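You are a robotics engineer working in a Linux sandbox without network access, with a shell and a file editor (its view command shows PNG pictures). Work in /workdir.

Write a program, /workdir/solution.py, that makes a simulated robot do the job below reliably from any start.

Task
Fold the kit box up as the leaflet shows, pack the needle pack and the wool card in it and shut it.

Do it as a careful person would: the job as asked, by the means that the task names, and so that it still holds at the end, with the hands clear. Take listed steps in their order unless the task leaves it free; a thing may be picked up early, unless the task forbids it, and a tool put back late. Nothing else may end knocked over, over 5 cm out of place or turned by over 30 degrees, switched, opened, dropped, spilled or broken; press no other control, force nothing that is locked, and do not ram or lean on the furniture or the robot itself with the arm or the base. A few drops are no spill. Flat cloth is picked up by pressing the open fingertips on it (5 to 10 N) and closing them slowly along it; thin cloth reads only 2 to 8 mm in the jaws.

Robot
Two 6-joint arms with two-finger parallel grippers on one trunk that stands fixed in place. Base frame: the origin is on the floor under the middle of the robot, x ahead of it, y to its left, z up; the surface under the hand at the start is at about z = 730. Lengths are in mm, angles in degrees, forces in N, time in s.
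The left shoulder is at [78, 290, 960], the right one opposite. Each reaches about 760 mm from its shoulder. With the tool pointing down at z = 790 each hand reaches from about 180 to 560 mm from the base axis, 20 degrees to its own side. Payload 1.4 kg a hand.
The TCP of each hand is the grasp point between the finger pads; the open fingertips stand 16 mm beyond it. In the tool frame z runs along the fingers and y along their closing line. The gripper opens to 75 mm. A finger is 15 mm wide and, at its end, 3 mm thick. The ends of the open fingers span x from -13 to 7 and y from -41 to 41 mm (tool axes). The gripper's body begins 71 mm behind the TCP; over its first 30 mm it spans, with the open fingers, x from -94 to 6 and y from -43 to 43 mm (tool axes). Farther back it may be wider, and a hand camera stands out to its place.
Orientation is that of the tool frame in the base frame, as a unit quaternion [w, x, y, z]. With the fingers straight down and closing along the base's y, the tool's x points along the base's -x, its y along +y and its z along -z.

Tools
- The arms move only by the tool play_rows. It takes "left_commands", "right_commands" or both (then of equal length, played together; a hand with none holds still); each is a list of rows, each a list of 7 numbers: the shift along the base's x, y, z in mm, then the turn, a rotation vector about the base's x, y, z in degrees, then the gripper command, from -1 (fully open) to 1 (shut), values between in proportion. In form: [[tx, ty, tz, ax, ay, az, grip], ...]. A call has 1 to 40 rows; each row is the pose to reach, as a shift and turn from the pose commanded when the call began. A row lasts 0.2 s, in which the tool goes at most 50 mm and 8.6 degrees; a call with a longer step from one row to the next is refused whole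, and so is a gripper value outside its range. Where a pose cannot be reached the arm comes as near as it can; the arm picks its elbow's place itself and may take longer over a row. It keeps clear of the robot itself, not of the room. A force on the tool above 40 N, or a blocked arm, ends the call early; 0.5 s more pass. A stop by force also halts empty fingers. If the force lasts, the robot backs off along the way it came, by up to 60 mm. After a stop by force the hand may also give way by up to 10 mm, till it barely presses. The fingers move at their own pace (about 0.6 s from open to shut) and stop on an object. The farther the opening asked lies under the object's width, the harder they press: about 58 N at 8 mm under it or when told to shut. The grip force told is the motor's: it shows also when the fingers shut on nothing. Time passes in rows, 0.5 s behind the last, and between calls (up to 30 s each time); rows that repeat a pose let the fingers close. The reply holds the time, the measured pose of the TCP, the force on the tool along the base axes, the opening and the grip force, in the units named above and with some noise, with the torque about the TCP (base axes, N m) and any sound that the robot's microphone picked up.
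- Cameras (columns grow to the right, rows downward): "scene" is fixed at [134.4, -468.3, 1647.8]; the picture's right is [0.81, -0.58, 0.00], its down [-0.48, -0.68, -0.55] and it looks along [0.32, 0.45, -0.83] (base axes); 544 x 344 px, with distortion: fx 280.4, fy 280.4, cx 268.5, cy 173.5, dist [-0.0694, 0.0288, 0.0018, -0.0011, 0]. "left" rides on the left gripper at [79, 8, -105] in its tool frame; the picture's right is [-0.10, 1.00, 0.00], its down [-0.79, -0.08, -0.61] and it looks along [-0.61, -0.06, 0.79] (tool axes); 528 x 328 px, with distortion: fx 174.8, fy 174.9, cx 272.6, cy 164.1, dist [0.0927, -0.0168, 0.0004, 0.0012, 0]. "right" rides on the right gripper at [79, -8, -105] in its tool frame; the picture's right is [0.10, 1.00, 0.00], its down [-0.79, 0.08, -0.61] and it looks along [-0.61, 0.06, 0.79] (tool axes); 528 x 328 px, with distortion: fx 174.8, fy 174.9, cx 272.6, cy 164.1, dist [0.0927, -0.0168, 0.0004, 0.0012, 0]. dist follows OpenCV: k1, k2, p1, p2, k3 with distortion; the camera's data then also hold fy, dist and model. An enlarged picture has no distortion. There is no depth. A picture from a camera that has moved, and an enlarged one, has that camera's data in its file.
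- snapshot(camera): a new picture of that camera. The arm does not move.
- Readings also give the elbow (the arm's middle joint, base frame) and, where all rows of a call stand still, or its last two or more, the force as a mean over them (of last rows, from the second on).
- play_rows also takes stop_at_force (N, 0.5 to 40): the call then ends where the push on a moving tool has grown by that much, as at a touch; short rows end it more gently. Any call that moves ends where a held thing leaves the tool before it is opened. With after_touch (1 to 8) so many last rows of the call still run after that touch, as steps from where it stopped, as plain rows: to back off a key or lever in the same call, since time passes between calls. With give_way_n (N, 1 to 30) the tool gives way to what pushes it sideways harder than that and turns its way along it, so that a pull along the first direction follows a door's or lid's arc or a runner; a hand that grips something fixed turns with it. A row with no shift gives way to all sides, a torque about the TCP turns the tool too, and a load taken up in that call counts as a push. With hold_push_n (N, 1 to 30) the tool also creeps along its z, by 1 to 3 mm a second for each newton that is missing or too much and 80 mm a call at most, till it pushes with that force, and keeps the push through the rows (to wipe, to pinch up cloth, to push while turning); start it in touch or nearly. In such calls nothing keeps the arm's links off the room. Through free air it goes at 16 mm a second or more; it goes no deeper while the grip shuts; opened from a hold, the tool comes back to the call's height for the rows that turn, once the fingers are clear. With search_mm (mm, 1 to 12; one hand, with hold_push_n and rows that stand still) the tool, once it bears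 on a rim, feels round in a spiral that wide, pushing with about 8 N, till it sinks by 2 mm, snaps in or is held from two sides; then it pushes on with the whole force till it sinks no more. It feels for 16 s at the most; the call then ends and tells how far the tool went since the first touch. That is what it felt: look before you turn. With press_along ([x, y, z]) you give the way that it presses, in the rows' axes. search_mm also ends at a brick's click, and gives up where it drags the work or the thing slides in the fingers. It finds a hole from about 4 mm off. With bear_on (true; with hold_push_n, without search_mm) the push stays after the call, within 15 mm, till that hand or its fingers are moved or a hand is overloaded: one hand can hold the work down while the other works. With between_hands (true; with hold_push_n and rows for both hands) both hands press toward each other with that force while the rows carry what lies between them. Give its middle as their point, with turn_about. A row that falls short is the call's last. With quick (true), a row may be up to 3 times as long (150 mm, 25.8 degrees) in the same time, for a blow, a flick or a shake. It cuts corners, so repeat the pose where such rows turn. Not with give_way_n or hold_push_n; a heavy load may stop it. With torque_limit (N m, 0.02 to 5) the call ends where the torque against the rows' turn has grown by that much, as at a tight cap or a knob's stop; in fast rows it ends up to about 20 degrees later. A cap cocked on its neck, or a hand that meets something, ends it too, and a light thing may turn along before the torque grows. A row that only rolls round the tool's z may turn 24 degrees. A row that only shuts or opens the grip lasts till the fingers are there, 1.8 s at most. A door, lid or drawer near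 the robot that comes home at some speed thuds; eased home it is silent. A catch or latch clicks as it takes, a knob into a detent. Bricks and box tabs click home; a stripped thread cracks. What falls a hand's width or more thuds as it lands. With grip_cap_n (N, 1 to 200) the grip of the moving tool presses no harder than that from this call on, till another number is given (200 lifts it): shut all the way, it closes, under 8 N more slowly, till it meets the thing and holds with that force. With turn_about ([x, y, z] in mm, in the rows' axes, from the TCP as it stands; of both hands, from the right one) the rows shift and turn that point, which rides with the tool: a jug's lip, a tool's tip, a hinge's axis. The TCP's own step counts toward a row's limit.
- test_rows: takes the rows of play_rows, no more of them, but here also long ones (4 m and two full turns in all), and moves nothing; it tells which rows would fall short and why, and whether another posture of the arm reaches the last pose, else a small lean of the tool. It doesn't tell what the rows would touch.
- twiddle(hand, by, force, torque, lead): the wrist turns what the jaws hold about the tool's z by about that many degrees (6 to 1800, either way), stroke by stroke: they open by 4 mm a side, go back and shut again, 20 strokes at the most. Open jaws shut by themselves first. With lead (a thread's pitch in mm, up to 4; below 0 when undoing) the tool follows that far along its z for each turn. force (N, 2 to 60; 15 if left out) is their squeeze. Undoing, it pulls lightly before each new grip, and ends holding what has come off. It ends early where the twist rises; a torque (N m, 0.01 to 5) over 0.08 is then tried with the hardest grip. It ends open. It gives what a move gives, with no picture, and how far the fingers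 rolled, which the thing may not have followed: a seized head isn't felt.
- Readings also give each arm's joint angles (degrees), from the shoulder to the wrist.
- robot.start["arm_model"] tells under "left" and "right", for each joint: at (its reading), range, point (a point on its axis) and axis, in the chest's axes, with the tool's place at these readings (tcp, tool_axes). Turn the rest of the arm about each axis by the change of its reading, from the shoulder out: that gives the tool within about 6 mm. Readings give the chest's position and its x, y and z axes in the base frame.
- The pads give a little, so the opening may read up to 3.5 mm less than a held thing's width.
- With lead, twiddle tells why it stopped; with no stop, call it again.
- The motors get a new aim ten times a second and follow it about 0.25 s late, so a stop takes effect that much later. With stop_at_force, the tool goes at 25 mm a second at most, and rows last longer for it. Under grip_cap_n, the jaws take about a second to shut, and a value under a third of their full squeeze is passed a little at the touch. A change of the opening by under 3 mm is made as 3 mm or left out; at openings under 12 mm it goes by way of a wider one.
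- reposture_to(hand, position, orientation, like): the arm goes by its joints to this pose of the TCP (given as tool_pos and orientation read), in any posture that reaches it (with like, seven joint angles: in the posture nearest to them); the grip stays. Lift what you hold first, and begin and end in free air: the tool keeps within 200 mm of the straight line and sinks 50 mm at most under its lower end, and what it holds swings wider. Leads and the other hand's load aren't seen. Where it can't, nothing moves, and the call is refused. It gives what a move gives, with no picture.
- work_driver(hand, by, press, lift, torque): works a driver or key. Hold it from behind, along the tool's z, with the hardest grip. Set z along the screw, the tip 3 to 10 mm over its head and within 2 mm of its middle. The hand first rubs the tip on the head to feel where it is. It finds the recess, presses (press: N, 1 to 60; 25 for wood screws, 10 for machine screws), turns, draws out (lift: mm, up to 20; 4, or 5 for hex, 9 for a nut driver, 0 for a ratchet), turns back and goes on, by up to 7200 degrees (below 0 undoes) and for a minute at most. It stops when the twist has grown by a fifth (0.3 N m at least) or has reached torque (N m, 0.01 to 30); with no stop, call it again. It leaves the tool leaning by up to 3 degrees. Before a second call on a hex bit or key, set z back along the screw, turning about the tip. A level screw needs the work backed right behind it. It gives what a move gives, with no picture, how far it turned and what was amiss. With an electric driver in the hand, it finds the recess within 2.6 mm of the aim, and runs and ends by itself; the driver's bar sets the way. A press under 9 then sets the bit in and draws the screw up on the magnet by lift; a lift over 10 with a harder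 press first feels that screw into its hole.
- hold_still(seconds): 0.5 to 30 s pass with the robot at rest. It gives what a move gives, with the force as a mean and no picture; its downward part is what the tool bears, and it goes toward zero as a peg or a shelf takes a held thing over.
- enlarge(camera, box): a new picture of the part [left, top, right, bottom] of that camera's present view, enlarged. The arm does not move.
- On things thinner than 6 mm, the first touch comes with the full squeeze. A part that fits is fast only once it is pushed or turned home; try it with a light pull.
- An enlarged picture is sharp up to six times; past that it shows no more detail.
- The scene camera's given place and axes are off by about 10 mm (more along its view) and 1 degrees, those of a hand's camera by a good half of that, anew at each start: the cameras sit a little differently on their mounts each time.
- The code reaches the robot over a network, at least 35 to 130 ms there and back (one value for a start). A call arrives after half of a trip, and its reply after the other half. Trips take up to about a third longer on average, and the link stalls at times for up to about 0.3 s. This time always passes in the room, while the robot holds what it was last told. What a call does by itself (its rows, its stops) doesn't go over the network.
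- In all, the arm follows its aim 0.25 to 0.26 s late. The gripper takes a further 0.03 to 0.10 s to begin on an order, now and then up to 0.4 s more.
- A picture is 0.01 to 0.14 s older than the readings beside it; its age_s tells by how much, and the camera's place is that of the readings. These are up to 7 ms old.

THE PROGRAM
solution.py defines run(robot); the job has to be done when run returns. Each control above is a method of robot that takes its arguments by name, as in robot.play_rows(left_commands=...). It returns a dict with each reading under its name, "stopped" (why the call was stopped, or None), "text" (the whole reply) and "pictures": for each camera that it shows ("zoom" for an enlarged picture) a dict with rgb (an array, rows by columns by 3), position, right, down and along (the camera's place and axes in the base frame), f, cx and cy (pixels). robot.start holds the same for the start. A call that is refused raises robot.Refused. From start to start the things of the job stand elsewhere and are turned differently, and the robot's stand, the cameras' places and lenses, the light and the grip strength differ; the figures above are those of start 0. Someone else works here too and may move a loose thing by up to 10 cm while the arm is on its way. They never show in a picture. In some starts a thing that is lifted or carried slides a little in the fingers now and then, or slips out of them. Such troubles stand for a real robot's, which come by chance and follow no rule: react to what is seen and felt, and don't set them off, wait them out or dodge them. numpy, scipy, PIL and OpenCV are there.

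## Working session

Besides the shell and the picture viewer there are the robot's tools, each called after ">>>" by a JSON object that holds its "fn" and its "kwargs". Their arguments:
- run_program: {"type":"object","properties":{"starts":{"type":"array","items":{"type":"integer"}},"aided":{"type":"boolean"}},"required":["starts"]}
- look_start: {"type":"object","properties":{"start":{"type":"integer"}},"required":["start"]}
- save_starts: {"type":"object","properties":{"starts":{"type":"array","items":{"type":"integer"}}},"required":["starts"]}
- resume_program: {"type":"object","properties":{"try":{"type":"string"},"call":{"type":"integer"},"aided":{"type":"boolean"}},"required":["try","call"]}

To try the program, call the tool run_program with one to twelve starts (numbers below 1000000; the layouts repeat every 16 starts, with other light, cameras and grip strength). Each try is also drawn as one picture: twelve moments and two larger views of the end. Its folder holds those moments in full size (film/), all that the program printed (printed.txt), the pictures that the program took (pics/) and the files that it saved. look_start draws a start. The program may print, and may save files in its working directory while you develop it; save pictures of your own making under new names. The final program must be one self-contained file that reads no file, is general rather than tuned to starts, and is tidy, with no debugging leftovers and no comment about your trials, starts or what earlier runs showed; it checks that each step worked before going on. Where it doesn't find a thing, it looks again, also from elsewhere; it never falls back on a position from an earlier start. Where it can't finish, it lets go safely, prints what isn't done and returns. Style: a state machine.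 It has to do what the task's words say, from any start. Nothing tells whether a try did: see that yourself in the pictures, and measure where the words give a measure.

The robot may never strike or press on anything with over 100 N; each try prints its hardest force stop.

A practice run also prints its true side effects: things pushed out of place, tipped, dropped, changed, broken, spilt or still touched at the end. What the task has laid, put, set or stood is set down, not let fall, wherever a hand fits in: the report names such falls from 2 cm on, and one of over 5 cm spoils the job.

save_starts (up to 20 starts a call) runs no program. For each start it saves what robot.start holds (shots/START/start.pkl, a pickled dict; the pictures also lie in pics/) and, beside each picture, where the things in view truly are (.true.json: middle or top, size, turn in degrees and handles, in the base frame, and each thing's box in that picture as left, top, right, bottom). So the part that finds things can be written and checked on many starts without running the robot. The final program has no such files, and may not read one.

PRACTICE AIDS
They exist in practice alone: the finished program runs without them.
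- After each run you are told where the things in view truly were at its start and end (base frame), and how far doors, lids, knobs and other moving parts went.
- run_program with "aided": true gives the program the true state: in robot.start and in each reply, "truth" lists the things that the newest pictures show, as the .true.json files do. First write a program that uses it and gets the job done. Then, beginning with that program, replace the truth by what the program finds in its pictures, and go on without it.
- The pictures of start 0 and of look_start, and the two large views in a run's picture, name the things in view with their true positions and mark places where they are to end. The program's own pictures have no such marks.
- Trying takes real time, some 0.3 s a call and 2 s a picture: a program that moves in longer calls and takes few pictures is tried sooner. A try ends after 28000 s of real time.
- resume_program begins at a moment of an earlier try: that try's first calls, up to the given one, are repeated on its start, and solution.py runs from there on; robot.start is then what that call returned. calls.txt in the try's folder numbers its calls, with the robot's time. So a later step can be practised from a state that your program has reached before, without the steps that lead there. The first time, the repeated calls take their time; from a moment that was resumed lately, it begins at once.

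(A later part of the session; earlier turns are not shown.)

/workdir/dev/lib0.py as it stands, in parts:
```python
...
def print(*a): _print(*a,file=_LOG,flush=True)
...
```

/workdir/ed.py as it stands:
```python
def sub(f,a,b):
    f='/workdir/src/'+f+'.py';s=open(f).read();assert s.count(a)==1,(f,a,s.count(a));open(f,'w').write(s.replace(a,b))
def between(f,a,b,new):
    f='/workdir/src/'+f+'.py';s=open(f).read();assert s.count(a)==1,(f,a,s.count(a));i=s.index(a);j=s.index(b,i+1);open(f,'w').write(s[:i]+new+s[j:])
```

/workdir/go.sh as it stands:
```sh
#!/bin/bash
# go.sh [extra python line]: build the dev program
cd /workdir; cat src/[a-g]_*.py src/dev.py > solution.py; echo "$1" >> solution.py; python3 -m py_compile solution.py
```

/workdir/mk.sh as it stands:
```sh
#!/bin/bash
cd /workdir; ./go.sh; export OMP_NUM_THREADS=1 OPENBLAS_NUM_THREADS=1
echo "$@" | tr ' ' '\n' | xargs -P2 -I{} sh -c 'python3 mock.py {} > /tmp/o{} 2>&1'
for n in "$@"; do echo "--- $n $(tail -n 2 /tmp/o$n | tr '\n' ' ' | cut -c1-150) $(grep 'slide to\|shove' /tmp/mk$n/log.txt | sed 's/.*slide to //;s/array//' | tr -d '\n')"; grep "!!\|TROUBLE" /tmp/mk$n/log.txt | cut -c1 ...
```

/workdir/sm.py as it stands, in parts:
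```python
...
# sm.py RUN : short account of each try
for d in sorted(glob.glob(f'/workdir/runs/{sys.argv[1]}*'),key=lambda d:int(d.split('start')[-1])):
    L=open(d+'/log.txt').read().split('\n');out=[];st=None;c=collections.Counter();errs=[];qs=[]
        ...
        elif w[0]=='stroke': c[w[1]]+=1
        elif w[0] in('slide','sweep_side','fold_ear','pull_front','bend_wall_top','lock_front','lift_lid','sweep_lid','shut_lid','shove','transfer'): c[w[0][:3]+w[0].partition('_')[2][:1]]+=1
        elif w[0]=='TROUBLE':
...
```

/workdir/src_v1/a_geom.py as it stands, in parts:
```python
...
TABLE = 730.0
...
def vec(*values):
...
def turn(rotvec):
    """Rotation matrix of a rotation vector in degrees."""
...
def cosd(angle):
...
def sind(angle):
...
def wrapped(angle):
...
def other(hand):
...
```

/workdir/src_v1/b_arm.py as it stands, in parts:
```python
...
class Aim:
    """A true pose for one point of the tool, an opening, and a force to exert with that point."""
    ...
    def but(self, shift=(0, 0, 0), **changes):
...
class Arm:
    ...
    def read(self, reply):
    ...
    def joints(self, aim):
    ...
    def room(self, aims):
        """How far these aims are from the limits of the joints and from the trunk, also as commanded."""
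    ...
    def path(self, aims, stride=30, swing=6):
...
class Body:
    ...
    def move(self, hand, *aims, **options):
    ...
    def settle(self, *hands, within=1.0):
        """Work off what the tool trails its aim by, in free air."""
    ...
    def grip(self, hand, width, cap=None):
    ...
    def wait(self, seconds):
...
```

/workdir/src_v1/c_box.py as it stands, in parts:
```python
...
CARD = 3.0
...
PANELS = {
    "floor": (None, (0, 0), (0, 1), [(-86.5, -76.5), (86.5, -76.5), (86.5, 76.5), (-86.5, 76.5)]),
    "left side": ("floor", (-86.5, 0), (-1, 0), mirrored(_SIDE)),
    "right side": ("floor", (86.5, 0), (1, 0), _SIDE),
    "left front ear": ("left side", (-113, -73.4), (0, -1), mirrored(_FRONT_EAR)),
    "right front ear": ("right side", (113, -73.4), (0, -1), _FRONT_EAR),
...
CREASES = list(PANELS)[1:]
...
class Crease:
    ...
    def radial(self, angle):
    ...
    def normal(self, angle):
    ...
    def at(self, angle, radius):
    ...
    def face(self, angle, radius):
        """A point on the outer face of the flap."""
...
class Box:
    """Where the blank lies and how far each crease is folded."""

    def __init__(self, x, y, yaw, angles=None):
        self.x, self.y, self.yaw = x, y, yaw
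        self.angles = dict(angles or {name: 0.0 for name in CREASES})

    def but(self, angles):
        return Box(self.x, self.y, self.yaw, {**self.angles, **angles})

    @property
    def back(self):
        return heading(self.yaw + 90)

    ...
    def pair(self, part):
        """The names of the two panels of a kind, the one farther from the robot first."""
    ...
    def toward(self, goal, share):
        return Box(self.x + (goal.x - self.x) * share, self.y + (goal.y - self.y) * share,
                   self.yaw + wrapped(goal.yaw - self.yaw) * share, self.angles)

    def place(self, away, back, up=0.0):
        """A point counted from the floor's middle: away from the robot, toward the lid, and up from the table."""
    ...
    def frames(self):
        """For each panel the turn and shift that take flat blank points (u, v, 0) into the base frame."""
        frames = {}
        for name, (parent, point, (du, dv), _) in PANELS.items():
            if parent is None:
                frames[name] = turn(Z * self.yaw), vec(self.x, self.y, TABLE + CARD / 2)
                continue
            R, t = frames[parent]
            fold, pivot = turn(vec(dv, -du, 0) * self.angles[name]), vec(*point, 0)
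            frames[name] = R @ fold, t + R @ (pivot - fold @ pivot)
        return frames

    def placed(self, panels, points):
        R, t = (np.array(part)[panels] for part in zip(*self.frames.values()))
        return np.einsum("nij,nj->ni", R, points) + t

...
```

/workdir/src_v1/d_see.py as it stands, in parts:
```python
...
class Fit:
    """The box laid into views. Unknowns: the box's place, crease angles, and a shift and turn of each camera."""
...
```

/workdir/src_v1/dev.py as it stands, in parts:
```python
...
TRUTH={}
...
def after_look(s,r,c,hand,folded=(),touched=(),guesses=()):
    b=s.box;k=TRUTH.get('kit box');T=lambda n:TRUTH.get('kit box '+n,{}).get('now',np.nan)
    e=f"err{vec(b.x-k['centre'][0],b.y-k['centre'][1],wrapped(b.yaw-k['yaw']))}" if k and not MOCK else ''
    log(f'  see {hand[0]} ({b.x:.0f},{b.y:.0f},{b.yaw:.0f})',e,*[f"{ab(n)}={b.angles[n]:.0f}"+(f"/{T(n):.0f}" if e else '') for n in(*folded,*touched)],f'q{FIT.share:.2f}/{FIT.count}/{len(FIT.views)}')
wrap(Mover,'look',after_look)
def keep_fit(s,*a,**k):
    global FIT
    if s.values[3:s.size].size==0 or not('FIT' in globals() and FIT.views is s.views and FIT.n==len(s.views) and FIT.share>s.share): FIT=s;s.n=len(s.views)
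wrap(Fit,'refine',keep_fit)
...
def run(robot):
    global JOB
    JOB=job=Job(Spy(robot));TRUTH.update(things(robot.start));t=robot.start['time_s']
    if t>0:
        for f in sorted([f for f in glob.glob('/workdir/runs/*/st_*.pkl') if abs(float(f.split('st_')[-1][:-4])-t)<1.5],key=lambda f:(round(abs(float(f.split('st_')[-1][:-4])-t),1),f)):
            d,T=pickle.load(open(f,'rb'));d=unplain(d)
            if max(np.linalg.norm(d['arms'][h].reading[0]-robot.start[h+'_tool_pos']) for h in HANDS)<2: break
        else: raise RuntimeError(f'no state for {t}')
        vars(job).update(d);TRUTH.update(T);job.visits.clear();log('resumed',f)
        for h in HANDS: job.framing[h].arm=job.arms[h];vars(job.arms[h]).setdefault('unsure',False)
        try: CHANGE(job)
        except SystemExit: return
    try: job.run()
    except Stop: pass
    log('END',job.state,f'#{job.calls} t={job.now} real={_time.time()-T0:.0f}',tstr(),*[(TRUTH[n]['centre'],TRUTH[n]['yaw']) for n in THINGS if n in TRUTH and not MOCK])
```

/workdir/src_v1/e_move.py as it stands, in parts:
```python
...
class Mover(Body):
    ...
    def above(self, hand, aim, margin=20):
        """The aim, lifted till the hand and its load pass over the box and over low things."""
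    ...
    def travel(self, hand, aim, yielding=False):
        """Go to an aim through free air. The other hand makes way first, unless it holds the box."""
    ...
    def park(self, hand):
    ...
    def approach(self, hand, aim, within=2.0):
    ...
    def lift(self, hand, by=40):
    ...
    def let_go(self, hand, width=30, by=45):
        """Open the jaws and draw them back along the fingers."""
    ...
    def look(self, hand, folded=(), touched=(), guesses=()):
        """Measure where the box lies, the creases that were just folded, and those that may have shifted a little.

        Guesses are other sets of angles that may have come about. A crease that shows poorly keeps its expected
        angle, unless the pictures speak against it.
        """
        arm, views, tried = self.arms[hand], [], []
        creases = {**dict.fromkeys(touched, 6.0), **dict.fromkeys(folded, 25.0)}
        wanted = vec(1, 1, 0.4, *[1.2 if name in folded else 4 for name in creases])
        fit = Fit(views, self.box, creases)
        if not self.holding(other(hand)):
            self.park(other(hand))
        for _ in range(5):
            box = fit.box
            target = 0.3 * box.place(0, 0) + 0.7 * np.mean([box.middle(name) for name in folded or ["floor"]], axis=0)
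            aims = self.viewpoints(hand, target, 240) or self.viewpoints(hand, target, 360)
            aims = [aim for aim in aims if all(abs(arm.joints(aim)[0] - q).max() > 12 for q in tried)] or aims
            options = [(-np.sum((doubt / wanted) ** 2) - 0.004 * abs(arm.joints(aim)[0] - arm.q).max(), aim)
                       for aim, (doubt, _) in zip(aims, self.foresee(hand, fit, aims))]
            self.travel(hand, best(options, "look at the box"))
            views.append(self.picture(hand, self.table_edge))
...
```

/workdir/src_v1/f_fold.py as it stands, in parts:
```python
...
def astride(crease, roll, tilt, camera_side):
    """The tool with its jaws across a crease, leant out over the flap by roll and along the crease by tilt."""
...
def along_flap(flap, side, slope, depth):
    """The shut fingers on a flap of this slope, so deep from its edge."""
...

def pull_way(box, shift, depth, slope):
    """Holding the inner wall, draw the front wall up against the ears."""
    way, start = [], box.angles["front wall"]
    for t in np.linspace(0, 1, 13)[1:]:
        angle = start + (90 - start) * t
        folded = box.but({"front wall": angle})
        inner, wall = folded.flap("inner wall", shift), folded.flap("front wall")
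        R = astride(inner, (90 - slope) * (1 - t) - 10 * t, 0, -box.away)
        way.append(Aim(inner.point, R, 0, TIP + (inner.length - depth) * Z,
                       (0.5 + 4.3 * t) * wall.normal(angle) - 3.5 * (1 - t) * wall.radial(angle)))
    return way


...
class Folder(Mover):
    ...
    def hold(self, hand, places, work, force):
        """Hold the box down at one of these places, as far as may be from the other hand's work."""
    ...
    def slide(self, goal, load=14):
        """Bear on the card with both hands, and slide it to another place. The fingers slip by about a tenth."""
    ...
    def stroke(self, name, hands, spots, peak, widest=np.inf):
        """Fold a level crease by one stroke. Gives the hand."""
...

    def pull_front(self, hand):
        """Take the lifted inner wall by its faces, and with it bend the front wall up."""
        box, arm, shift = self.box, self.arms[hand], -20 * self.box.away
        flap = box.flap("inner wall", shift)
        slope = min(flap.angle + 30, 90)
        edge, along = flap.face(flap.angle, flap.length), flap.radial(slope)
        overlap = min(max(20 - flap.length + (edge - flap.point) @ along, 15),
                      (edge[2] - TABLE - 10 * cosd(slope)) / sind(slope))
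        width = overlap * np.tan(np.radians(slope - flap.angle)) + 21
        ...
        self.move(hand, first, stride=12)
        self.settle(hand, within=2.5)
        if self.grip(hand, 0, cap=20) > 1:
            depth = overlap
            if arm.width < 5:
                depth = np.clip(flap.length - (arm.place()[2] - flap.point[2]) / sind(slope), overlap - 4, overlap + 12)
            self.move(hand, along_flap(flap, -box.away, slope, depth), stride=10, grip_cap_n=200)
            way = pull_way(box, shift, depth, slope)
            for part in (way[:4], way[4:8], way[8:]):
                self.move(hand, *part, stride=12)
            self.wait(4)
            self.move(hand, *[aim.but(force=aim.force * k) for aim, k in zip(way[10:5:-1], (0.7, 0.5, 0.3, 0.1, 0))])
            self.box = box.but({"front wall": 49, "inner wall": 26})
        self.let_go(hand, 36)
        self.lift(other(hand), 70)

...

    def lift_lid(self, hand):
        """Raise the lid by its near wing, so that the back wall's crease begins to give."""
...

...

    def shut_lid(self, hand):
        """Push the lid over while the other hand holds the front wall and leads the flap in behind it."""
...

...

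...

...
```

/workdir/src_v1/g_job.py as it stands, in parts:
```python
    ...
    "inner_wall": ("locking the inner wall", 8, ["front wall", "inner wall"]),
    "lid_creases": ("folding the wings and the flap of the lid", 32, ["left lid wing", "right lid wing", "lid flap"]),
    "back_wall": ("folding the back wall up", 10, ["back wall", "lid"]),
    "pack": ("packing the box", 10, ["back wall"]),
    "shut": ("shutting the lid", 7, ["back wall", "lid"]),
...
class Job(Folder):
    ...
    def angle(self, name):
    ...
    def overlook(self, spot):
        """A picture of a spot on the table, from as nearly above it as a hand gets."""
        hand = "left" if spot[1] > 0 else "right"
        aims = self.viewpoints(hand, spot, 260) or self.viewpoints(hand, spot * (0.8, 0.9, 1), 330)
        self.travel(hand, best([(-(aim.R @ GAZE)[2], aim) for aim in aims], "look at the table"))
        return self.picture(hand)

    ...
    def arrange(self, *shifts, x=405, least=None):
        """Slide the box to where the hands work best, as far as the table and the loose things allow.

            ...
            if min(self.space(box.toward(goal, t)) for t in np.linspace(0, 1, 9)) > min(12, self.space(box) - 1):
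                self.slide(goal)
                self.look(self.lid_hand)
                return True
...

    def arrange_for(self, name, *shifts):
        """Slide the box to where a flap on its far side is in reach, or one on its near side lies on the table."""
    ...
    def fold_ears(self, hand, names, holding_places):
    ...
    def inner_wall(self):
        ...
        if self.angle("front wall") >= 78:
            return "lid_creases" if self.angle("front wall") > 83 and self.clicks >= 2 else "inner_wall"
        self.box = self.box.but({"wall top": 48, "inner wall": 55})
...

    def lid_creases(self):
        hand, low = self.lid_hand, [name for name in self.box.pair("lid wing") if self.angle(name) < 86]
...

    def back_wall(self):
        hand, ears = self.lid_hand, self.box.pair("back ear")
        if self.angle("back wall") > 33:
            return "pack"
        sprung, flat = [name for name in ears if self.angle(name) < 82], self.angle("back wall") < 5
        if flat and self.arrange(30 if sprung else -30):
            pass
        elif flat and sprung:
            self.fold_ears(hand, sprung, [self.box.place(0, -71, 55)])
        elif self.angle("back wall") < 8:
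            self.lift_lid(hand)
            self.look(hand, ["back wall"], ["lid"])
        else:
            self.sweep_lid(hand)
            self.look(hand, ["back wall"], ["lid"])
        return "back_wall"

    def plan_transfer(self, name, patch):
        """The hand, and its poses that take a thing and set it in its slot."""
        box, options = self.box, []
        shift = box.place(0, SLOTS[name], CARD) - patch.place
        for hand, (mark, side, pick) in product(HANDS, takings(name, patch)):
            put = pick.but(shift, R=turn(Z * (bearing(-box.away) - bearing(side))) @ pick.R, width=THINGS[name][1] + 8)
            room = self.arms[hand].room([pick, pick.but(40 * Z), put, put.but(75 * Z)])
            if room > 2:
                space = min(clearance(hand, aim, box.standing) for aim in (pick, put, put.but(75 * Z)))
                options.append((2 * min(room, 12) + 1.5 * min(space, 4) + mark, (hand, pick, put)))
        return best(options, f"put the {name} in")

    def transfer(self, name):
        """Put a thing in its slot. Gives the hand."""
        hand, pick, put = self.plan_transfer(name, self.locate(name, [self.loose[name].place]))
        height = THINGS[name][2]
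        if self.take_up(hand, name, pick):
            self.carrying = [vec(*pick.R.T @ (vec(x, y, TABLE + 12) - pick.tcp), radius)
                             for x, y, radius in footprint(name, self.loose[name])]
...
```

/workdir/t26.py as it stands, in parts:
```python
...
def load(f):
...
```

```bash
cd /workdir && cat > /tmp/e1.py <<'E'
import sys;sys.path.insert(0,'/workdir')
from ed import *
sub('c_box','''    """Where the blank lies and how far each crease is folded."""
''','''    """Where the blank lies and how far each crease is folded.

    Among the angles, "tipped" runs from 0, with the floor on the table, to 1, with the back wall and the lid on it.
    """
''')
sub('c_box','dict(angles or {name: 0.0 for name in CREASES})','dict(angles or dict.fromkeys([*CREASES, "tipped"], 0.0))')
sub('c_box','''        return Box(self.x + (goal.x - self.x) * share, self.y + (goal.y - self.y) * share,
                   self.yaw + wrapped(goal.yaw - self.yaw) * share, self.angles)
''','''        return Box(self.x + (goal.x - self.x) * share, self.y + (goal.y - self.y) * share,
                   self.yaw + wrapped(goal.yaw - self.yaw) * share,
                   {name: angle + (goal.angles[name] - angle) * share for name, angle in self.angles.items()})
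''')
between('c_box','        frames = {}\n','    def placed','''        frames = {None: (turn(Z * self.yaw), vec(self.x, self.y, TABLE + CARD / 2))}
        angles = {**self.angles, "floor": -self.angles["tipped"] * self.angles["back wall"]}
        for name, (parent, point, (du, dv), _) in PANELS.items():
            R, t = frames[parent]
            fold, pivot = turn(vec(dv, -du, 0) * angles[name]), vec(*point, 0)
            frames[name] = R @ fold, t + R @ (pivot - fold @ pivot)
        return {name: frames[name] for name in PANELS}

''')
sub('c_box','"floor": (None, (0, 0), (0, 1),','"floor": (None, (0, 76.5), (0, 1),')
sub('f_fold','''def pull_way(''','''def grip_slope(flap):
    return max(flap.angle, min(flap.angle + 30, 85))


def lid_way(box, goal, depth, steepest=180):
    """Holding the flap of the lid, take the box from one state to another."""
    way = []
    for stage in (box.toward(goal, share) for share in np.linspace(0, 1, 9)[1:]):
        flap = stage.flap("lid flap", -15 * stage.away)
        way.append(along_flap(flap, -stage.away, np.clip(flap.angle + 5, 58, steepest), depth))
    return way


def pull_way(''')
between('f_fold','    def pull_front(self, hand):','            for part in (way[:4]','''    def take_flap(self, hand, flap, *holding):
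        """Take a lifted flap by its faces; the other hand may hold the box. Gives how deep the jaws hold it, or 0."""
        arm, side, slope = self.arms[hand], -self.box.away, grip_slope(flap)
        edge, along = flap.face(flap.angle, flap.length), flap.radial(slope)
        spare = 7 if edge[2] < TABLE + 35 else 12
        overlap = min(max(20 - flap.length + (edge - flap.point) @ along, 15),
                      (edge[2] - TABLE - 10 * cosd(slope)) / sind(slope))
        width = overlap * np.tan(np.radians(slope - flap.angle)) + 2 * spare + 7
        first = along_flap(flap, side, slope, 0).but(
            place=edge - overlap * along + (width / 2 - spare) * flap.normal(slope), width=width)
        before = first.but((overlap + 8) * along)
        self.travel(hand, self.above(hand, before))
        if holding:
            self.hold(other(hand), *holding)
        self.approach(hand, before)
        self.move(hand, first, stride=12)
        self.settle(hand, within=2.5)
        if self.grip(hand, 0, cap=20) <= 1:
            return 0
        depth = overlap
        if arm.width < 5:
            depth = np.clip(flap.length - (arm.place()[2] - flap.point[2]) / sind(slope), overlap - 4, overlap + 12)
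        self.move(hand, along_flap(flap, side, slope, depth), stride=10, grip_cap_n=200)
        return depth

    def pull_front(self, hand):
        """Take the lifted inner wall, and with it bend the front wall up."""
        box, shift = self.box, -20 * self.box.away
        flap, places = box.flap("inner wall", shift), [box.place(x, 45, CARD) for x in (-15, 0, 15)]
        depth = self.take_flap(hand, flap, places, pull_way(box, shift, 20, grip_slope(flap)), 15)
        if depth:
            way = pull_way(box, shift, depth, grip_slope(flap))
''')
between('f_fold','    def lift_lid(self, hand):','    def shut_lid(','''    def raise_lid(self, hand):
        """Take the lid by its lifted flap, and with it bend the back wall upright."""
        box, upright = self.box, self.box.but({"back wall": 92, "lid": 8})
        places = [box.place(x, -10, CARD) for x in (-15, 0, 15)]
        depth = self.take_flap(hand, box.flap("lid flap", -15 * box.away), places, lid_way(box, upright, 20, 92), 12)
        if depth:
            self.move(hand, *lid_way(box, upright, depth, 92), stride=20)
            self.wait(4)
            self.box = box.but({"back wall": 42})
            self.move(hand, *lid_way(upright, self.box, depth, 92), stride=20)
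        self.let_go(hand, 36)
        self.lift(other(hand), 70)

    def lead(self, goal):
        """Lead the box by the flap of its lid: rock it onto the lid or back onto the floor, or draw it along."""
        hand = self.lid_hand
        self.park(other(hand))
        depth = self.take_flap(hand, self.box.flap("lid flap", -15 * self.box.away))
        if depth:
            self.move(hand, *lid_way(self.box, goal, depth), stride=20)
            self.box = goal
        self.let_go(hand, 36)

''')
sub('e_move','''        fit = Fit(views, self.box, creases)
        if not self''','''        fit = Fit(views, self.box, creases)
        if self.box.angles["back wall"] > 25 > self.box.angles["lid"]:
            guesses = [*guesses, {"tipped": 1 - self.box.angles["tipped"]}]
        if not self''')
sub('g_job','''                self.slide(goal)
''','''                (self.lead if self.angle("tipped") else self.slide)(goal)
''')
between('g_job','    "lid_creases": (','    "pack": (','''    "back_wall": ("folding the back wall up", 12, ["back wall", "lid", "lid flap"]),
    "lid_creases": ("folding the wings and the flap of the lid", 36, ["left lid wing", "right lid wing", "lid flap"]),
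''')
sub('g_job','return "lid_creases" if self.angle("front wall") > 83','return "back_wall" if self.angle("front wall") > 83')
between('g_job','    def lid_creases(self):','    def plan_transfer','''    def back_wall(self):
        hand, ears = self.lid_hand, self.box.pair("back ear")
        if self.angle("back wall") > 35:
            return "lid_creases"
        sprung, flat = [name for name in ears if self.angle(name) < 82], self.angle("back wall") < 5
        if flat and self.arrange(30 if sprung else -30):
            pass
        elif flat and sprung:
            self.fold_ears(hand, sprung, [self.box.place(0, -71, 55)])
        elif flat and self.angle("lid flap") < 23:
            self.stroke("lid flap", [hand], [-15 * self.box.away], 128, widest=11)
            self.look(hand, ["lid flap"])
        else:
            self.raise_lid(hand)
            self.look(hand, ["back wall"], ["lid", "lid flap"])
        return "back_wall"

    def lid_creases(self):
        """The box is rocked onto its lid for this, so that the table backs the creases."""
        hand, low = self.lid_hand, [name for name in self.box.pair("lid wing") if self.angle(name) < 86]
        done, tipped = not low and self.angle("lid flap") >= 62, self.angle("tipped")
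        if done and not tipped:
            return "pack"
        if done or not tipped:
            self.lead(self.box.but({"tipped": 1 - tipped}))
            self.look(hand, ["back wall"], ["lid", "lid flap"])
        elif low:
            if not self.arrange_for(low[0], -50):
                self.look(self.stroke(low[0], [hand], [-10 * self.box.back], 167), low[:1])
        elif not self.arrange(-30):
            self.stroke("lid flap", [hand], [-15 * self.box.away], 128 + 6 * (self.angle("lid flap") > 54))
            self.look(hand, ["lid flap"])
        return "lid_creases"

''')
sub('g_job','''        hand = "left" if spot[1] > 0 else "right"
        aims = self.viewpoints''','''        hand = "left" if spot[1] > 0 else "right"
        self.park(other(hand))
        aims = self.viewpoints''')
sub('dev',"'lift_lid','sweep_lid','shut_lid'","'raise_lid','lead','shut_lid'")
sub('dev',"vars(job).update(d);TRUTH.update(T);job.visits.clear()","vars(job).update(d);job.box.angles.setdefault('tipped',0.);TRUTH.update(T);job.visits.clear()")
sub('dev',"f'q{FIT.share:.2f}/{FIT.count}/{len(FIT.views)}')","f'q{FIT.share:.2f}/{FIT.count}/{len(FIT.views)}',*(['TIP',k and k['tilt']] if b.angles['tipped'] or k and k['tilt']>3 else []))")
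E
python3 /tmp/e1.py && sed -i "s/'lift_lid','sweep_lid'/'raise_lid','lead'/" sm.py && ./mk.sh 7 8 0 5 && sed -n '/== back_wall/,$p' /tmp/mk8/log.txt | cut -c1-150
```

```text
--- 7 Not done: folding the back wall up, folding the wings and the flap of the lid, packing the box, shutting the lid mock ok 881 calls  (385,-110,3)(420,-60,3)(375,-10,3)(405,-50,3)
  TROUBLE Trouble('the left hand cannot reach a pose that it needs') ['back_wall:1928', 'w:2057', 'raise_lid:1543', 'move:360', 'move_both:366']
--- 8 Not done: folding the back wall up, folding the wings and the flap of the lid, packing the box, shutting the lid mock ok 849 calls  (390,120,177)(475,80,177)(412,-50,177)(412,50,177)(412,30,177)
  TROUBLE Trouble('the right hand cannot reach a pose that it needs') ['back_wall:1928', 'w:2057', 'raise_lid:1543', 'move:360', 'move_both:366']
--- 0 Not done: folding the back wall up, folding the wings and the flap of the lid, packing the box, shutting the lid mock ok 882 calls  (390,120,3)(460,100,3)(405,50,3)(405,-20,3)
  TROUBLE Trouble('the left hand cannot reach a pose that it needs') ['back_wall:1928', 'w:2057', 'raise_lid:1543', 'move:360', 'move_both:366']
--- 5 Not done: folding the back wall up, folding the wings and the flap of the lid, packing the box, shutting the lid mock ok 889 calls    shove needle pack ('right', ([   0., -140.,    0.]))(390,120,177)(385,-10,177)(405,50,177)(405,30,177)
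  TROUBLE Trouble('the right hand cannot reach a pose that it needs') ['back_wall:1928', 'w:2057', 'raise_lid:1543', 'move:360', 'move_both:366']
== back_wall #621 t=946.6000000000048 real=38 
  stroke lf r cam-1 tilt0 roll33 d10 peak40 N23 room32
  see r (415,52,178)  lf=18 q0.96/265/2
  stroke lf r cam-1 tilt0 roll33 d11 peak59 N23 room31
  see r (415,52,178)  lf=30 q0.98/287/2
  TROUBLE Trouble('the right hand cannot reach a pose that it needs') ['back_wall:1928', 'w:2057', 'raise_lid:1543', 'move:360', 'move_both:366']
  see r (415,52,177)  bw=-0 l=0 lf=30 q0.95/325/2
  slide to (412,30,177)
  see r (413,30,177)  q1.00/126/1
  TROUBLE Trouble('the right hand cannot reach a pose that it needs') ['back_wall:1928', 'w:2057', 'raise_lid:1543', 'move:360', 'move_both:366']
  see r (413,29,177)  bw=-0 l=1 lf=30 q0.97/332/2
  TROUBLE Trouble('the right hand cannot reach a pose that it needs') ['back_wall:1928', 'w:2057', 'raise_lid:1543', 'move:360', 'move_both:366']
  see r (413,29,177)  bw=-0 l=1 lf=30 q0.98/336/2
  TROUBLE Trouble('the right hand cannot reach a pose that it needs') ['back_wall:1928', 'w:2057', 'raise_lid:1543', 'move:360', 'move_both:366']
  see r (413,29,177)  bw=-0 l=1 lf=30 q0.98/331/2
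  TROUBLE Trouble('the right hand cannot reach a pose that it needs') ['back_wall:1928', 'w:2057', 'raise_lid:1543', 'move:360', 'move_both:366']
  see r (414,28,176)  bw=-1 l=1 lf=30 q0.98/331/2
  TROUBLE Trouble('the right hand cannot reach a pose that it needs') ['back_wall:1928', 'w:2057', 'raise_lid:1543', 'move:360', 'move_both:366']
  see r (414,28,176)  bw=-1 l=2 lf=30 q0.98/332/2
  TROUBLE Trouble('the right hand cannot reach a pose that it needs') ['back_wall:1928', 'w:2057', 'raise_lid:1543', 'move:360', 'move_both:366']
  see r (414,28,176)  bw=-1 l=2 lf=30 q0.98/338/2
  TROUBLE Trouble('the right hand cannot reach a pose that it needs') ['back_wall:1928', 'w:2057', 'raise_lid:1543', 'move:360', 'move_both:366']
  see r (414,27,176)  bw=-1 l=3 lf=30 q0.98/342/2
  TROUBLE Trouble('the right hand cannot reach a pose that it needs') ['back_wall:1928', 'w:2057', 'raise_lid:1543', 'move:360', 'move_both:366']
END back_wall #961 t=1440.5000000000161 real=54 
```

```bash
cd /workdir && cat > t33.py <<'E'
exec(open('/workdir/t26.py').read().split("if __name__")[0])
j=load('/workdir/runs/085_start23/st_1378.1.pkl');j.box.angles['tipped']=0
arm=j.arms['left']
for x,y in((405,-30),(405,30),(385,30),(385,-30),(420,50),(405,80)):
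  box=Box(x,y,3,j.box.but({'lid flap':30}).angles);up=box.but({'back wall':92,'lid':8})
  for st in(92,80,70):
    way=lid_way(box,up,20,st);print(x,y,st,[round(arm.room([a])) for a in way],arm.joints(way[-1])[0])
E
python3 t33.py
```

```text
405 -30 92 [46, 40, 33, 22, 11, 4, -2, -13] [ 36.6  55.6  26.7 100.7  89.5  38.8]
405 -30 80 [46, 40, 33, 24, 19, 15, 11, 8] [32.4 39.3 56.8 79.7 80.  35.1]
405 -30 70 [46, 40, 33, 28, 25, 22, 21, 20] [28.7 31.9 71.2 67.8 71.3 32.7]
405 30 92 [38, 33, 30, 22, 14, 8, 4, 0] [30.4 40.  54.9 88.  89.7 32.6]
405 30 80 [38, 33, 30, 23, 19, 15, 13, 12] [25.5 31.3 69.7 75.9 79.4 28.1]
405 30 70 [38, 33, 29, 25, 22, 20, 20, 21] [21.2 26.2 79.6 67.4 70.1 24.9]
385 30 92 [40, 35, 31, 24, 15, 10, 6, 3] [31.8 34.9 63.2 84.8 89.7 34. ]
385 30 80 [40, 35, 31, 25, 20, 17, 15, 15] [26.8 26.8 76.5 73.5 79.5 29.4]
385 30 70 [40, 35, 31, 26, 23, 22, 22, 23] [22.3 21.8 85.8 65.2 70.3 26. ]
385 -30 92 [49, 42, 34, 24, 13, 7, 1, -5] [38.2 46.7 43.2 93.2 89.4 40.3]
385 -30 80 [49, 42, 34, 26, 21, 17, 14, 12] [33.9 34.4 64.8 76.4 80.1 36.6]
385 -30 70 [49, 42, 35, 30, 26, 24, 23, 23] [30.1 27.4 77.9 65.1 71.5 34.1]
420 50 92 [34, 29, 27, 21, 13, 8, 3, -1] [27.1 41.1 53.2 88.6 89.8 29.3]
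420 50 80 [34, 29, 27, 21, 17, 14, 12, 11] [22.1 32.9 67.2 77.3 79.2 24.7]
420 50 70 [34, 29, 27, 22, 19, 18, 17, 18] [17.8 28.3 76.5 69.5 69.7 21.3]
405 80 92 [31, 27, 26, 22, 15, 10, 7, 5] [24.4 33.1 66.3 83.5 89.9 26.6]
405 80 80 [31, 27, 26, 22, 18, 15, 13, 13] [19.  26.8 76.6 74.7 79.  21.5]
405 80 70 [31, 27, 26, 21, 19, 17, 18, 19] [14.2 23.3 83.8 68.5 69.3 17.6]
```

```bash
cd /workdir && cat > t33.py <<'E'
exec(open('/workdir/t26.py').read().split("if __name__")[0])
j=load('/workdir/runs/085_start23/st_1378.1.pkl');j.box.angles['tipped']=0
arm=j.arms['left']
for tilt in(15,25):
 def along_flap(flap, side, slope, depth): return Aim(flap.at(slope, flap.length - depth), astride(flap, 90 - slope, tilt, side), 0)
 for x,y in((405,-50),(405,30),(420,-30),(385,30)):
  box=Box(x,y,3,j.box.but({'lid flap':30}).angles);up=box.but({'back wall':92,'lid':8})
  for st in(105,95,88):
    way=lid_way(box,up,20,st);print(tilt,x,y,st,[round(arm.room([a])) for a in way],arm.joints(way[-1])[0])
 for x,y in((390,-50),(475,-50),(405,-30),(360,-50)):
  for lf in(30,70,85):
   box=Box(x,y,3,j.box.but({'lid flap':lf,'back wall':42}).angles);print('rock',x,y,lf,[round(arm.room([a])) for a in lid_way(box,box.but({'tipped':1}),20)],[round(arm.room([a])) for a in lid_way(box.but({'tipped':1}),box,20)][-1])
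E
python3 t33.py
```

```text
15 405 -50 105 [45, 48, 53, 39, 23, 7, -3, -19] [ 46.6  62.7  13.6 106.8 108.9  47. ]
15 405 -50 95 [45, 48, 53, 39, 25, 18, 11, 4] [ 43.7  43.5  47.8  83.6 102.2  44.4]
15 405 -50 88 [45, 48, 53, 39, 31, 25, 20, 15] [41.4 35.2 61.7 72.7 97.1 43. ]
15 405 30 105 [53, 54, 49, 40, 29, 17, 11, 5] [ 39.3  36.3  61.3  82.9 109.   39.3]
15 405 30 95 [53, 54, 49, 40, 30, 24, 20, 16] [ 35.5  27.5  73.7  71.8 101.2  36.2]
15 405 30 88 [53, 54, 49, 40, 33, 29, 25, 23] [32.6 22.3 81.2 64.9 95.3 34.4]
15 420 -30 105 [50, 53, 51, 39, 24, 9, 0, -18] [ 43.6  62.5  13.6 105.9 109.   43.9]
15 420 -30 95 [50, 53, 51, 39, 26, 19, 13, 6] [ 40.5  42.2  50.1  81.8 101.8  41.3]
15 420 -30 88 [50, 53, 51, 39, 31, 25, 20, 16] [38.1 34.6 62.7 71.8 96.4 39.8]
15 385 30 105 [48, 49, 49, 41, 29, 18, 12, 7] [ 41.   32.3  67.6  81.3 109.   41.1]
15 385 30 95 [48, 49, 49, 41, 30, 25, 21, 17] [ 37.2  23.7  79.1  70.6 101.4  37.9]
15 385 30 88 [48, 49, 49, 41, 34, 29, 26, 24] [34.3 18.6 86.3 63.8 95.6 36. ]
rock 390 -50 30 [53, 49, 45, 43, 42, 41, 41, 40] 48
rock 390 -50 70 [30, 38, 46, 53, 51, 47, 43, 41] 21
rock 390 -50 85 [17, 26, 35, 43, 51, 53, 49, 46] 7
rock 475 -50 30 [49, 54, 58, 56, 56, 56, 56, 55] 43
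rock 475 -50 70 [24, 33, 40, 47, 53, 59, 64, 64] 15
rock 475 -50 85 [10, 21, 29, 37, 45, 52, 58, 64] -2
rock 405 -30 30 [52, 52, 50, 48, 47, 46, 46, 45] 47
rock 405 -30 70 [32, 39, 47, 53, 53, 49, 47, 45] 24
rock 405 -30 85 [20, 29, 37, 45, 52, 55, 51, 48] 10
rock 360 -50 30 [46, 42, 38, 36, 35, 34, 28, 26] 49
rock 360 -50 70 [30, 39, 46, 49, 44, 39, 36, 29] 22
rock 360 -50 85 [17, 27, 36, 44, 52, 47, 38, 31] 8
25 405 -50 105 [33, 37, 45, 51, 34, 19, 11, 2] [ 49.6  46.2  45.   86.  116.4  47.4]
25 405 -50 95 [33, 37, 45, 51, 36, 30, 24, 18] [ 46.8  33.8  64.8  70.  109.9  45.5]
25 405 -50 88 [33, 37, 45, 51, 42, 36, 31, 28] [ 44.6  27.1  75.4  60.5 105.   44.7]
25 405 30 105 [41, 42, 45, 52, 40, 29, 23, 18] [ 42.3  27.5  75.8  70.2 115.7  39.3]
25 405 30 95 [41, 42, 45, 52, 42, 36, 31, 28] [ 38.6  19.4  86.3  60.  108.   37. ]
25 405 30 88 [41, 42, 45, 52, 45, 40, 37, 35] [ 35.6  14.4  93.1  53.3 102.1  35.9]
25 420 -30 105 [38, 41, 48, 51, 36, 22, 14, 6] [ 46.5  43.5  49.9  82.2 116.2  44. ]
25 420 -30 95 [38, 41, 48, 51, 38, 31, 25, 20] [ 43.5  32.4  67.3  67.8 109.2  42.1]
25 420 -30 88 [38, 41, 48, 51, 43, 37, 33, 29] [ 41.1  26.1  77.   59.  103.9  41.3]
25 385 30 105 [36, 38, 41, 49, 40, 29, 23, 18] [ 44.3  24.3  80.3  69.9 116.   41.5]
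25 385 30 95 [36, 38, 41, 49, 41, 36, 31, 28] [ 40.5  16.1  90.5  59.7 108.5  39.1]
25 385 30 88 [36, 38, 41, 49, 45, 40, 37, 35] [ 37.6  11.1  97.2  53.  102.7  37.8]
rock 390 -50 30 [42, 37, 34, 32, 31, 30, 29, 28] 47
rock 390 -50 70 [41, 50, 50, 45, 40, 36, 32, 30] 33
rock 390 -50 85 [29, 38, 47, 53, 48, 43, 38, 35] 18
rock 475 -50 30 [62, 58, 54, 52, 51, 51, 50, 50] 58
rock 475 -50 70 [40, 48, 55, 62, 60, 56, 53, 51] 31
rock 475 -50 85 [28, 37, 45, 53, 60, 63, 59, 56] 17
rock 405 -30 30 [45, 41, 38, 36, 35, 34, 34, 33] 49
rock 405 -30 70 [44, 52, 51, 46, 42, 38, 35, 33] 36
rock 405 -30 85 [33, 42, 50, 53, 48, 44, 40, 37] 23
rock 360 -50 30 [36, 31, 28, 25, 22, 13, 12, 11] 41
rock 360 -50 70 [41, 49, 45, 39, 34, 22, 14, 13] 32
rock 360 -50 85 [27, 37, 46, 46, 34, 24, 16, 14] 17
```

```bash
cd /workdir && cat > /tmp/e2.py <<'E'
import sys;sys.path.insert(0,'/workdir')
from ed import *
sub('f_fold','''def along_flap(flap, side, slope, depth):
    """The shut fingers on a flap of this slope, so deep from its edge."""
    return Aim(flap.at(slope, flap.length - depth), astride(flap, 90 - slope, 0, side), 0)
''','''def along_flap(flap, side, slope, tilt, depth):
    """The shut fingers on a flap of this slope, so deep from its edge."""
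    return Aim(flap.at(slope, flap.length - depth), astride(flap, 90 - slope, tilt, side), 0)
''')
sub('f_fold','np.clip(flap.angle + 5, 58, steepest), depth))','np.clip(flap.angle + 5, 58, steepest), 15, depth))')
sub('f_fold','def take_flap(self, hand, flap, *holding):','def take_flap(self, hand, flap, tilt, *holding):')
sub('f_fold','along_flap(flap, side, slope, 0).but(','along_flap(flap, side, slope, tilt, 0).but(')
sub('f_fold','along_flap(flap, side, slope, depth), stride=10','along_flap(flap, side, slope, tilt, depth), stride=10')
sub('f_fold','self.take_flap(hand, flap, places, pull_way','self.take_flap(hand, flap, 0, places, pull_way')
between('f_fold','        box, upright = self.box, self.box.but({"back wall": 92','        self.let_go(hand, 36)','''        box, upright = self.box, self.box.but({"back wall": 92, "lid": 5})
        flap, places = box.flap("lid flap", -15 * box.away), [box.place(x, -10, CARD) for x in (-15, 0, 15)]
        depth = self.take_flap(hand, flap, 15, places, lid_way(box, upright, 20, 90), 12)
        if depth:
            self.move(hand, *lid_way(box, upright, depth, 90), stride=20)
            self.wait(4)
            self.box = box.but({"back wall": 42})
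            self.move(hand, *lid_way(upright, self.box, depth, 90), stride=20)
''')
sub('f_fold','self.box.flap("lid flap", -15 * self.box.away))','self.box.flap("lid flap", -15 * self.box.away), 15)')
sub('g_job','self.arrange(30 if sprung else -30)','self.arrange(30 if sprung else -20)')
E
python3 /tmp/e2.py && ./mk.sh 7 8 0 5 && sed -n '/== back_wall/,$p' /tmp/mk8/log.txt | cut -c1-150
```

```text
--- 7 The box is folded, packed and shut. mock ok 880 calls  (385,-110,3)(420,-60,3)(375,-10,3)(405,-50,3)
--- 8 The box is folded, packed and shut. mock ok 928 calls  (390,120,177)(475,80,177)(412,-50,177)(412,50,177)
--- 0 The box is folded, packed and shut. mock ok 932 calls  (390,120,3)(460,100,3)(405,50,3)(405,-20,3)
--- 5 The box is folded, packed and shut. mock ok 914 calls    shove needle pack ('right', ([   0., -140.,    0.]))(390,120,177)(385,-10,177)(405,50,177)
== back_wall #621 t=946.6000000000048 real=37 
  stroke lf r cam-1 tilt0 roll33 d10 peak40 N23 room32
  see r (415,52,178)  lf=18 q0.96/265/2
  stroke lf r cam-1 tilt0 roll33 d11 peak59 N23 room31
  see r (415,52,178)  lf=30 q0.98/287/2
  raise_lid #666-693
  see r (415,53,178)  bw=42 l=0 lf=30 q1.00/374/2
== lid_creases #699 t=1057.900000000007 real=41 
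  lead #699-715
  see r (415,53,178)  bw=42 l=0 lf=29 q1.00/311/2 TIP None
  lead #719-735
  see r (390,50,177)  q0.33/41/1 TIP None
  stroke llw r cam+1 tilt0 roll33 d10 peak40 N23 room35
  see r (390,51,177)  llw=18 q1.00/292/2 TIP None
  stroke llw r cam+1 tilt0 roll33 d22 peak68 N23 room36
  see r (389,51,177)  llw=35 q1.00/292/2 TIP None
  stroke llw r cam+1 tilt0 roll45 d24 peak159 N20 room39
  see r (389,52,177)  llw=91 q1.00/231/2 TIP None
  lead #806-822
  see r (476,50,177)  q0.22/38/1 TIP None
  stroke rlw r cam+1 tilt0 roll33 d10 peak40 N23 room6
  see r (476,50,177)  rlw=18 q1.00/423/2 TIP None
  stroke rlw r cam-1 tilt0 roll33 d22 peak68 N23 room5
  see r (475,51,177)  rlw=35 q0.99/349/2 TIP None
  stroke rlw r cam+1 tilt28 roll39 d24 peak155 N23 room6
  see r (475,51,177)  rlw=89 q0.99/377/2 TIP None
  lead #890-906
  see r (412,30,177)  q0.00/0/1 TIP None
  stroke lf r cam-1 tilt0 roll33 d23 peak85 N23 room33
  see r (412,30,177)  lf=46 q1.00/342/2 TIP None
  stroke lf r cam-1 tilt0 roll33 d30 peak128 N23 room31
  see r (412,30,177)  lf=72 q1.00/323/2 TIP None
  lead #948-965
  see r (412,31,177)  bw=42 l=0 lf=72 q1.00/278/2
== pack #969 t=1397.60000000001 real=57 
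  found needle pack [ 658.7 -325.2] 150 None calls 3
  transfer needle pack right [ 4.3 -2.5 -8.7]
  see r (413,31,177)  q0.02/3/1
  inside needle pack True None
  found wool card [577.7 353.2] 106 None calls 5
  transfer wool card left [  0.   0. -10.]
  see l (413,32,177)  q0.25/49/1
  inside wool card True None
== shut #1030 t=1492.500000000011 real=59 
  shut_lid #1030-1058
  see l (414,32,177)  bw=87 l=92 q1.00/394/2
END None #1066 t=1544.2000000000116 real=61 
```

```bash
cd /workdir && python3 - <<'E'
from ed import *
sub('dev',"if s.values[3:s.size].size==0 or not('FIT' in globals()","if not('FIT' in globals()")
E
./go.sh
```

```text
(no output)
```

>>> {"fn": "resume_program", "kwargs": {"try": "085_start24", "call": 672, "aided": true}}

```text
start 24: the program ran to its end; ended at 2636 s after 652 calls; force stops 3, the hardest at 40 N; side effects: none; picture: runs/088_start24/film.png
truly, at the start (base frame, mm): kit box middle [512.0, 70.0, 731.0], turned -173.0 degrees; needle pack middle [659.0, -326.0, 740.0], turned 150.0 degrees; kit box inside top [512.0, 68.0, 733.0], turned -173.0 degrees; wool card middle [578.0, 352.0, 739.0], turned -74.0 degrees; kit box right lid wing middle [434.0, -143.0, 731.0], turned to 0.0 degrees (shut 90.0, open 0.0); kit box lid flap middle [545.0, -220.0, 731.0], turned to 0.0 degrees (shut 90.0, open 0.0); kit box inner wall middle [493.0, 228.0, 731.0], turned to -0.0 degrees (shut 90.0, open 0.0); kit box right front ear middle [388.0, 159.0, 731.0], turned to -0.0 degrees (shut 90.0, open 0.0)
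truly, at the end (base frame, mm): kit box middle [404.0, 51.0, 731.0], turned 176.0 degrees; needle pack middle [659.0, -326.0, 740.0], turned 150.0 degrees; kit box inside top [404.0, 49.0, 733.0], turned 176.0 degrees; wool card middle [578.0, 352.0, 739.0], turned -74.0 degrees; kit box lid flap middle [386.0, -240.0, 732.0], turned to 0.5 degrees (shut 90.0, open 0.0); kit box right lid wing middle [290.0, -145.0, 732.0], turned to 0.5 degrees (shut 90.0, open 0.0); kit box lid middle [392.0, -148.0, 732.0], turned to -0.1 degrees (shut 90.0, open 0.0); kit box wall top middle [409.0, 124.0, 783.0], turned to 83.5 degrees (shut 90.0, open 0.0); kit box front wall middle [409.0, 128.0, 757.0], turned to 89.5 degrees (shut 90.0, open 0.0); kit box inner wall middle [408.0, 121.0, 758.0], turned to 95.6 degrees (shut 90.0, open 0.0)
truly, parts that move: kit box right lid wing turns from 90 (shut) to 0 (open) degrees: 0 at the start, 0 to 0.7 on the way, 0.5 at the end; kit box lid flap turns from 90 (shut) to 0 (open) degrees: 0 at the start, 0 to 0.6 on the way, 0.5 at the end; kit box inner wall turns from 90 (shut) to 0 (open) degrees: -0 at the start, -0 to 107.8 on the way, 95.6 at the end; kit box right front ear turns from 90 (shut) to 0 (open) degrees: -0 at the start, -56.7 to 156.7 on the way, 89.6 at the end; kit box right side turns from 90 (shut) to 0 (open) degrees: -0 at the start, -0 to 157.5 on the way, 88.8 at the end; kit box wall top turns from 90 (shut) to 0 (open) degrees: -0 at the start, -1.6 to 97.8 on the way, 83.5 at the end; kit box front wall turns from 90 (shut) to 0 (open) degrees: -0 at the start, -0.8 to 90.6 on the way, 89.5 at the end; kit box right back ear turns from 90 (shut) to 0 (open) degrees: 0 at the start, -57 to 155.1 on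 the way, 90.1 at the end
Not done: folding the wings and the flap of the lid, packing the box, shutting the lid
```

```bash
cd /workdir && cut -c1-210 runs/088_start24/log.txt | head -70; cat runs/088_start24/printed.txt | sort | uniq -c
```

```text
resumed /workdir/runs/085_start24/st_1424.9.pkl
== lid_creases #672 t=1424.9 real=621 [404, 51] 176.0 t0 fw=90 iw=96 lbe=92 lfe=90 ls=89 rbe=90 rfe=90 rs=89 wt=84
  lead #672-688
  see r (409,50,176) err[ 5.4 -0.7 -0.3] bw=2/0 l=-2/-0 lf=-1/0 q0.96/257/2
  lead #693-706
  see r (413,51,175) err[ 8.8 -0.3 -0.6] bw=1/0 l=-1/-0 lf=-0/0 q0.96/229/2
  lead #711-724
  see r (410,51,176) err[ 5.6 -0.5 -0.4] bw=3/0 l=-3/-0 lf=-1/0 q0.96/260/2
  lead #729-742
  see r (412,51,175) err[ 8.4  0.4 -0.6] bw=1/0 l=-1/-0 lf=-1/0 q0.97/233/2
  lead #747-760
  see r (410,50,176) err[ 6.  -0.7 -0.4] bw=2/0 l=-2/-0 lf=-1/0 q0.96/258/2
  lead #765-778
  see r (412,51,175) err[ 8.4  0.1 -0.6] bw=1/0 l=-1/-0 lf=-1/0 q0.96/227/2
  lead #783-796
  see r (409,50,176) err[ 5.5 -0.7 -0.4] bw=3/0 l=-3/-0 lf=-1/0 q0.95/258/2
  lead #801-815
  see r (412,51,175) err[ 8.4  0.3 -0.6] bw=1/0 l=-1/-0 lf=-1/0 q0.97/231/2
  lead #820-833
  see r (410,51,176) err[ 5.9 -0.4 -0.4] bw=2/0 l=-2/-0 lf=-1/0 q0.95/256/2
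  lead #838-851
  see r (413,51,175) err[ 8.8  0.1 -0.6] bw=1/0 l=-1/-0 lf=-1/0 q0.97/228/2
  lead #856-869
  see r (416,50,175) err[11.7 -0.9 -1.1] bw=2/0 l=-1/-0 lf=-1/0 q0.93/189/2
  lead #875-888
  see r (415,49,175) err[11.  -1.5 -1. ] bw=2/0 l=-1/-0 lf=-0/0 q0.94/189/2
  lead #894-907
  see r (416,50,175) err[11.6 -1.1 -1. ] bw=2/0 l=-1/-0 lf=-1/0 q0.94/191/2
  lead #913-925
  see r (415,50,175) err[10.7 -1.1 -0.9] bw=2/0 l=-1/-0 lf=-1/0 q0.93/186/2
  lead #931-942
  see r (410,51,176) err[ 5.6 -0.3 -0.4] bw=2/0 l=-2/-0 lf=-1/0 q0.94/256/2
  lead #947-959
  see r (413,51,175) err[ 8.8  0.1 -0.6] bw=1/0 l=-1/-0 lf=-1/0 q0.96/230/2
  lead #964-977
  see r (415,49,175) err[11.5 -1.5 -1. ] bw=2/0 l=-1/-0 lf=-1/0 q0.95/193/2
  lead #983-996
  see r (415,50,175) err[11.  -1.1 -1. ] bw=2/0 l=-1/-0 lf=-1/0 q0.94/189/2
  lead #1002-1013
  see r (410,50,176) err[ 5.8 -0.6 -0.4] bw=3/0 l=-3/-0 lf=-1/0 q0.95/259/2
  lead #1018-1031
  see r (413,51,175) err[ 8.6  0.1 -0.6] bw=1/0 l=-1/-0 lf=-0/0 q0.97/231/2
  lead #1036-1049
  see r (409,50,176) err[ 5.3 -0.6 -0.4] bw=3/0 l=-3/-0 lf=-1/0 q0.96/258/2
  lead #1054-1067
  see r (413,51,175) err[ 8.8  0.2 -0.6] bw=1/0 l=-1/-0 lf=-1/0 q0.96/231/2
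  lead #1072-1085
  see r (415,50,175) err[11.5 -1.  -1. ] bw=2/0 l=-1/-0 lf=-1/0 q0.95/194/2
  lead #1091-1102
  see r (410,50,176) err[ 5.6 -0.6 -0.4] bw=3/0 l=-3/-0 lf=-1/0 q0.95/258/2
  lead #1107-1121
  see r (413,51,175) err[ 8.6  0.1 -0.6] bw=1/0 l=-1/-0 lf=-0/0 q0.96/231/2
  lead #1126-1139
  see r (415,50,175) err[11.5 -0.7 -1. ] bw=2/0 l=-1/-0 lf=-1/0 q0.94/188/2
  lead #1145-1156
  see r (414,51,175) err[ 9.6 -0.2 -0.7] bw=1/0 l=-1/-0 lf=-0/0 q0.91/209/2
  lead #1161-1173
  see r (409,51,176) err[ 5.4 -0.3 -0.4] bw=2/0 l=-2/-0 lf=-1/0 q0.95/257/2
  lead #1178-1191
  see r (413,51,175) err[ 8.5  0.  -0.6] bw=1/0 l=-1/-0 lf=-1/0 q0.97/226/2
  lead #1196-1209
  see r (416,50,175) err[11.6 -1.2 -1.1] bw=2/0 l=-1/-0 lf=-1/0 q0.94/193/2
  lead #1215-1226
  see r (416,50,175) err[11.8 -1.2 -1. ] bw=2/0 l=-1/-0 lf=-1/0 q0.94/194/2
  lead #1232-1244
  see r (409,51,176) err[ 5.1 -0.5 -0.4] bw=3/0 l=-3/-0 lf=-1/0 q0.96/261/2
  lead #1249-1262
  see r (413,51,175) err[ 8.6 -0.1 -0.6] bw=1/0 l=-1/-0 lf=-1/0 q0.97/233/2
  lead #1267-1280
  see r (410,50,176) err[ 5.6 -0.6 -0.4] bw=3/0 l=-3/-0 lf=-1/0 q0.96/260/2
      1 Not done: folding the wings and the flap of the lid, packing the box, shutting the lid
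```

```bash
cd /workdir && python3 - <<'E'
from ed import *
sub('g_job','''        if done and not tipped:
            return "pack"
''','''        if self.angle("back wall") < 30 and not tipped:
            return "back_wall"
        if done and not tipped:
            return "pack"
''')
E
./go.sh "MAXV={'back_wall':7,'lid_creases':22}"
```

```text
(no output)
```

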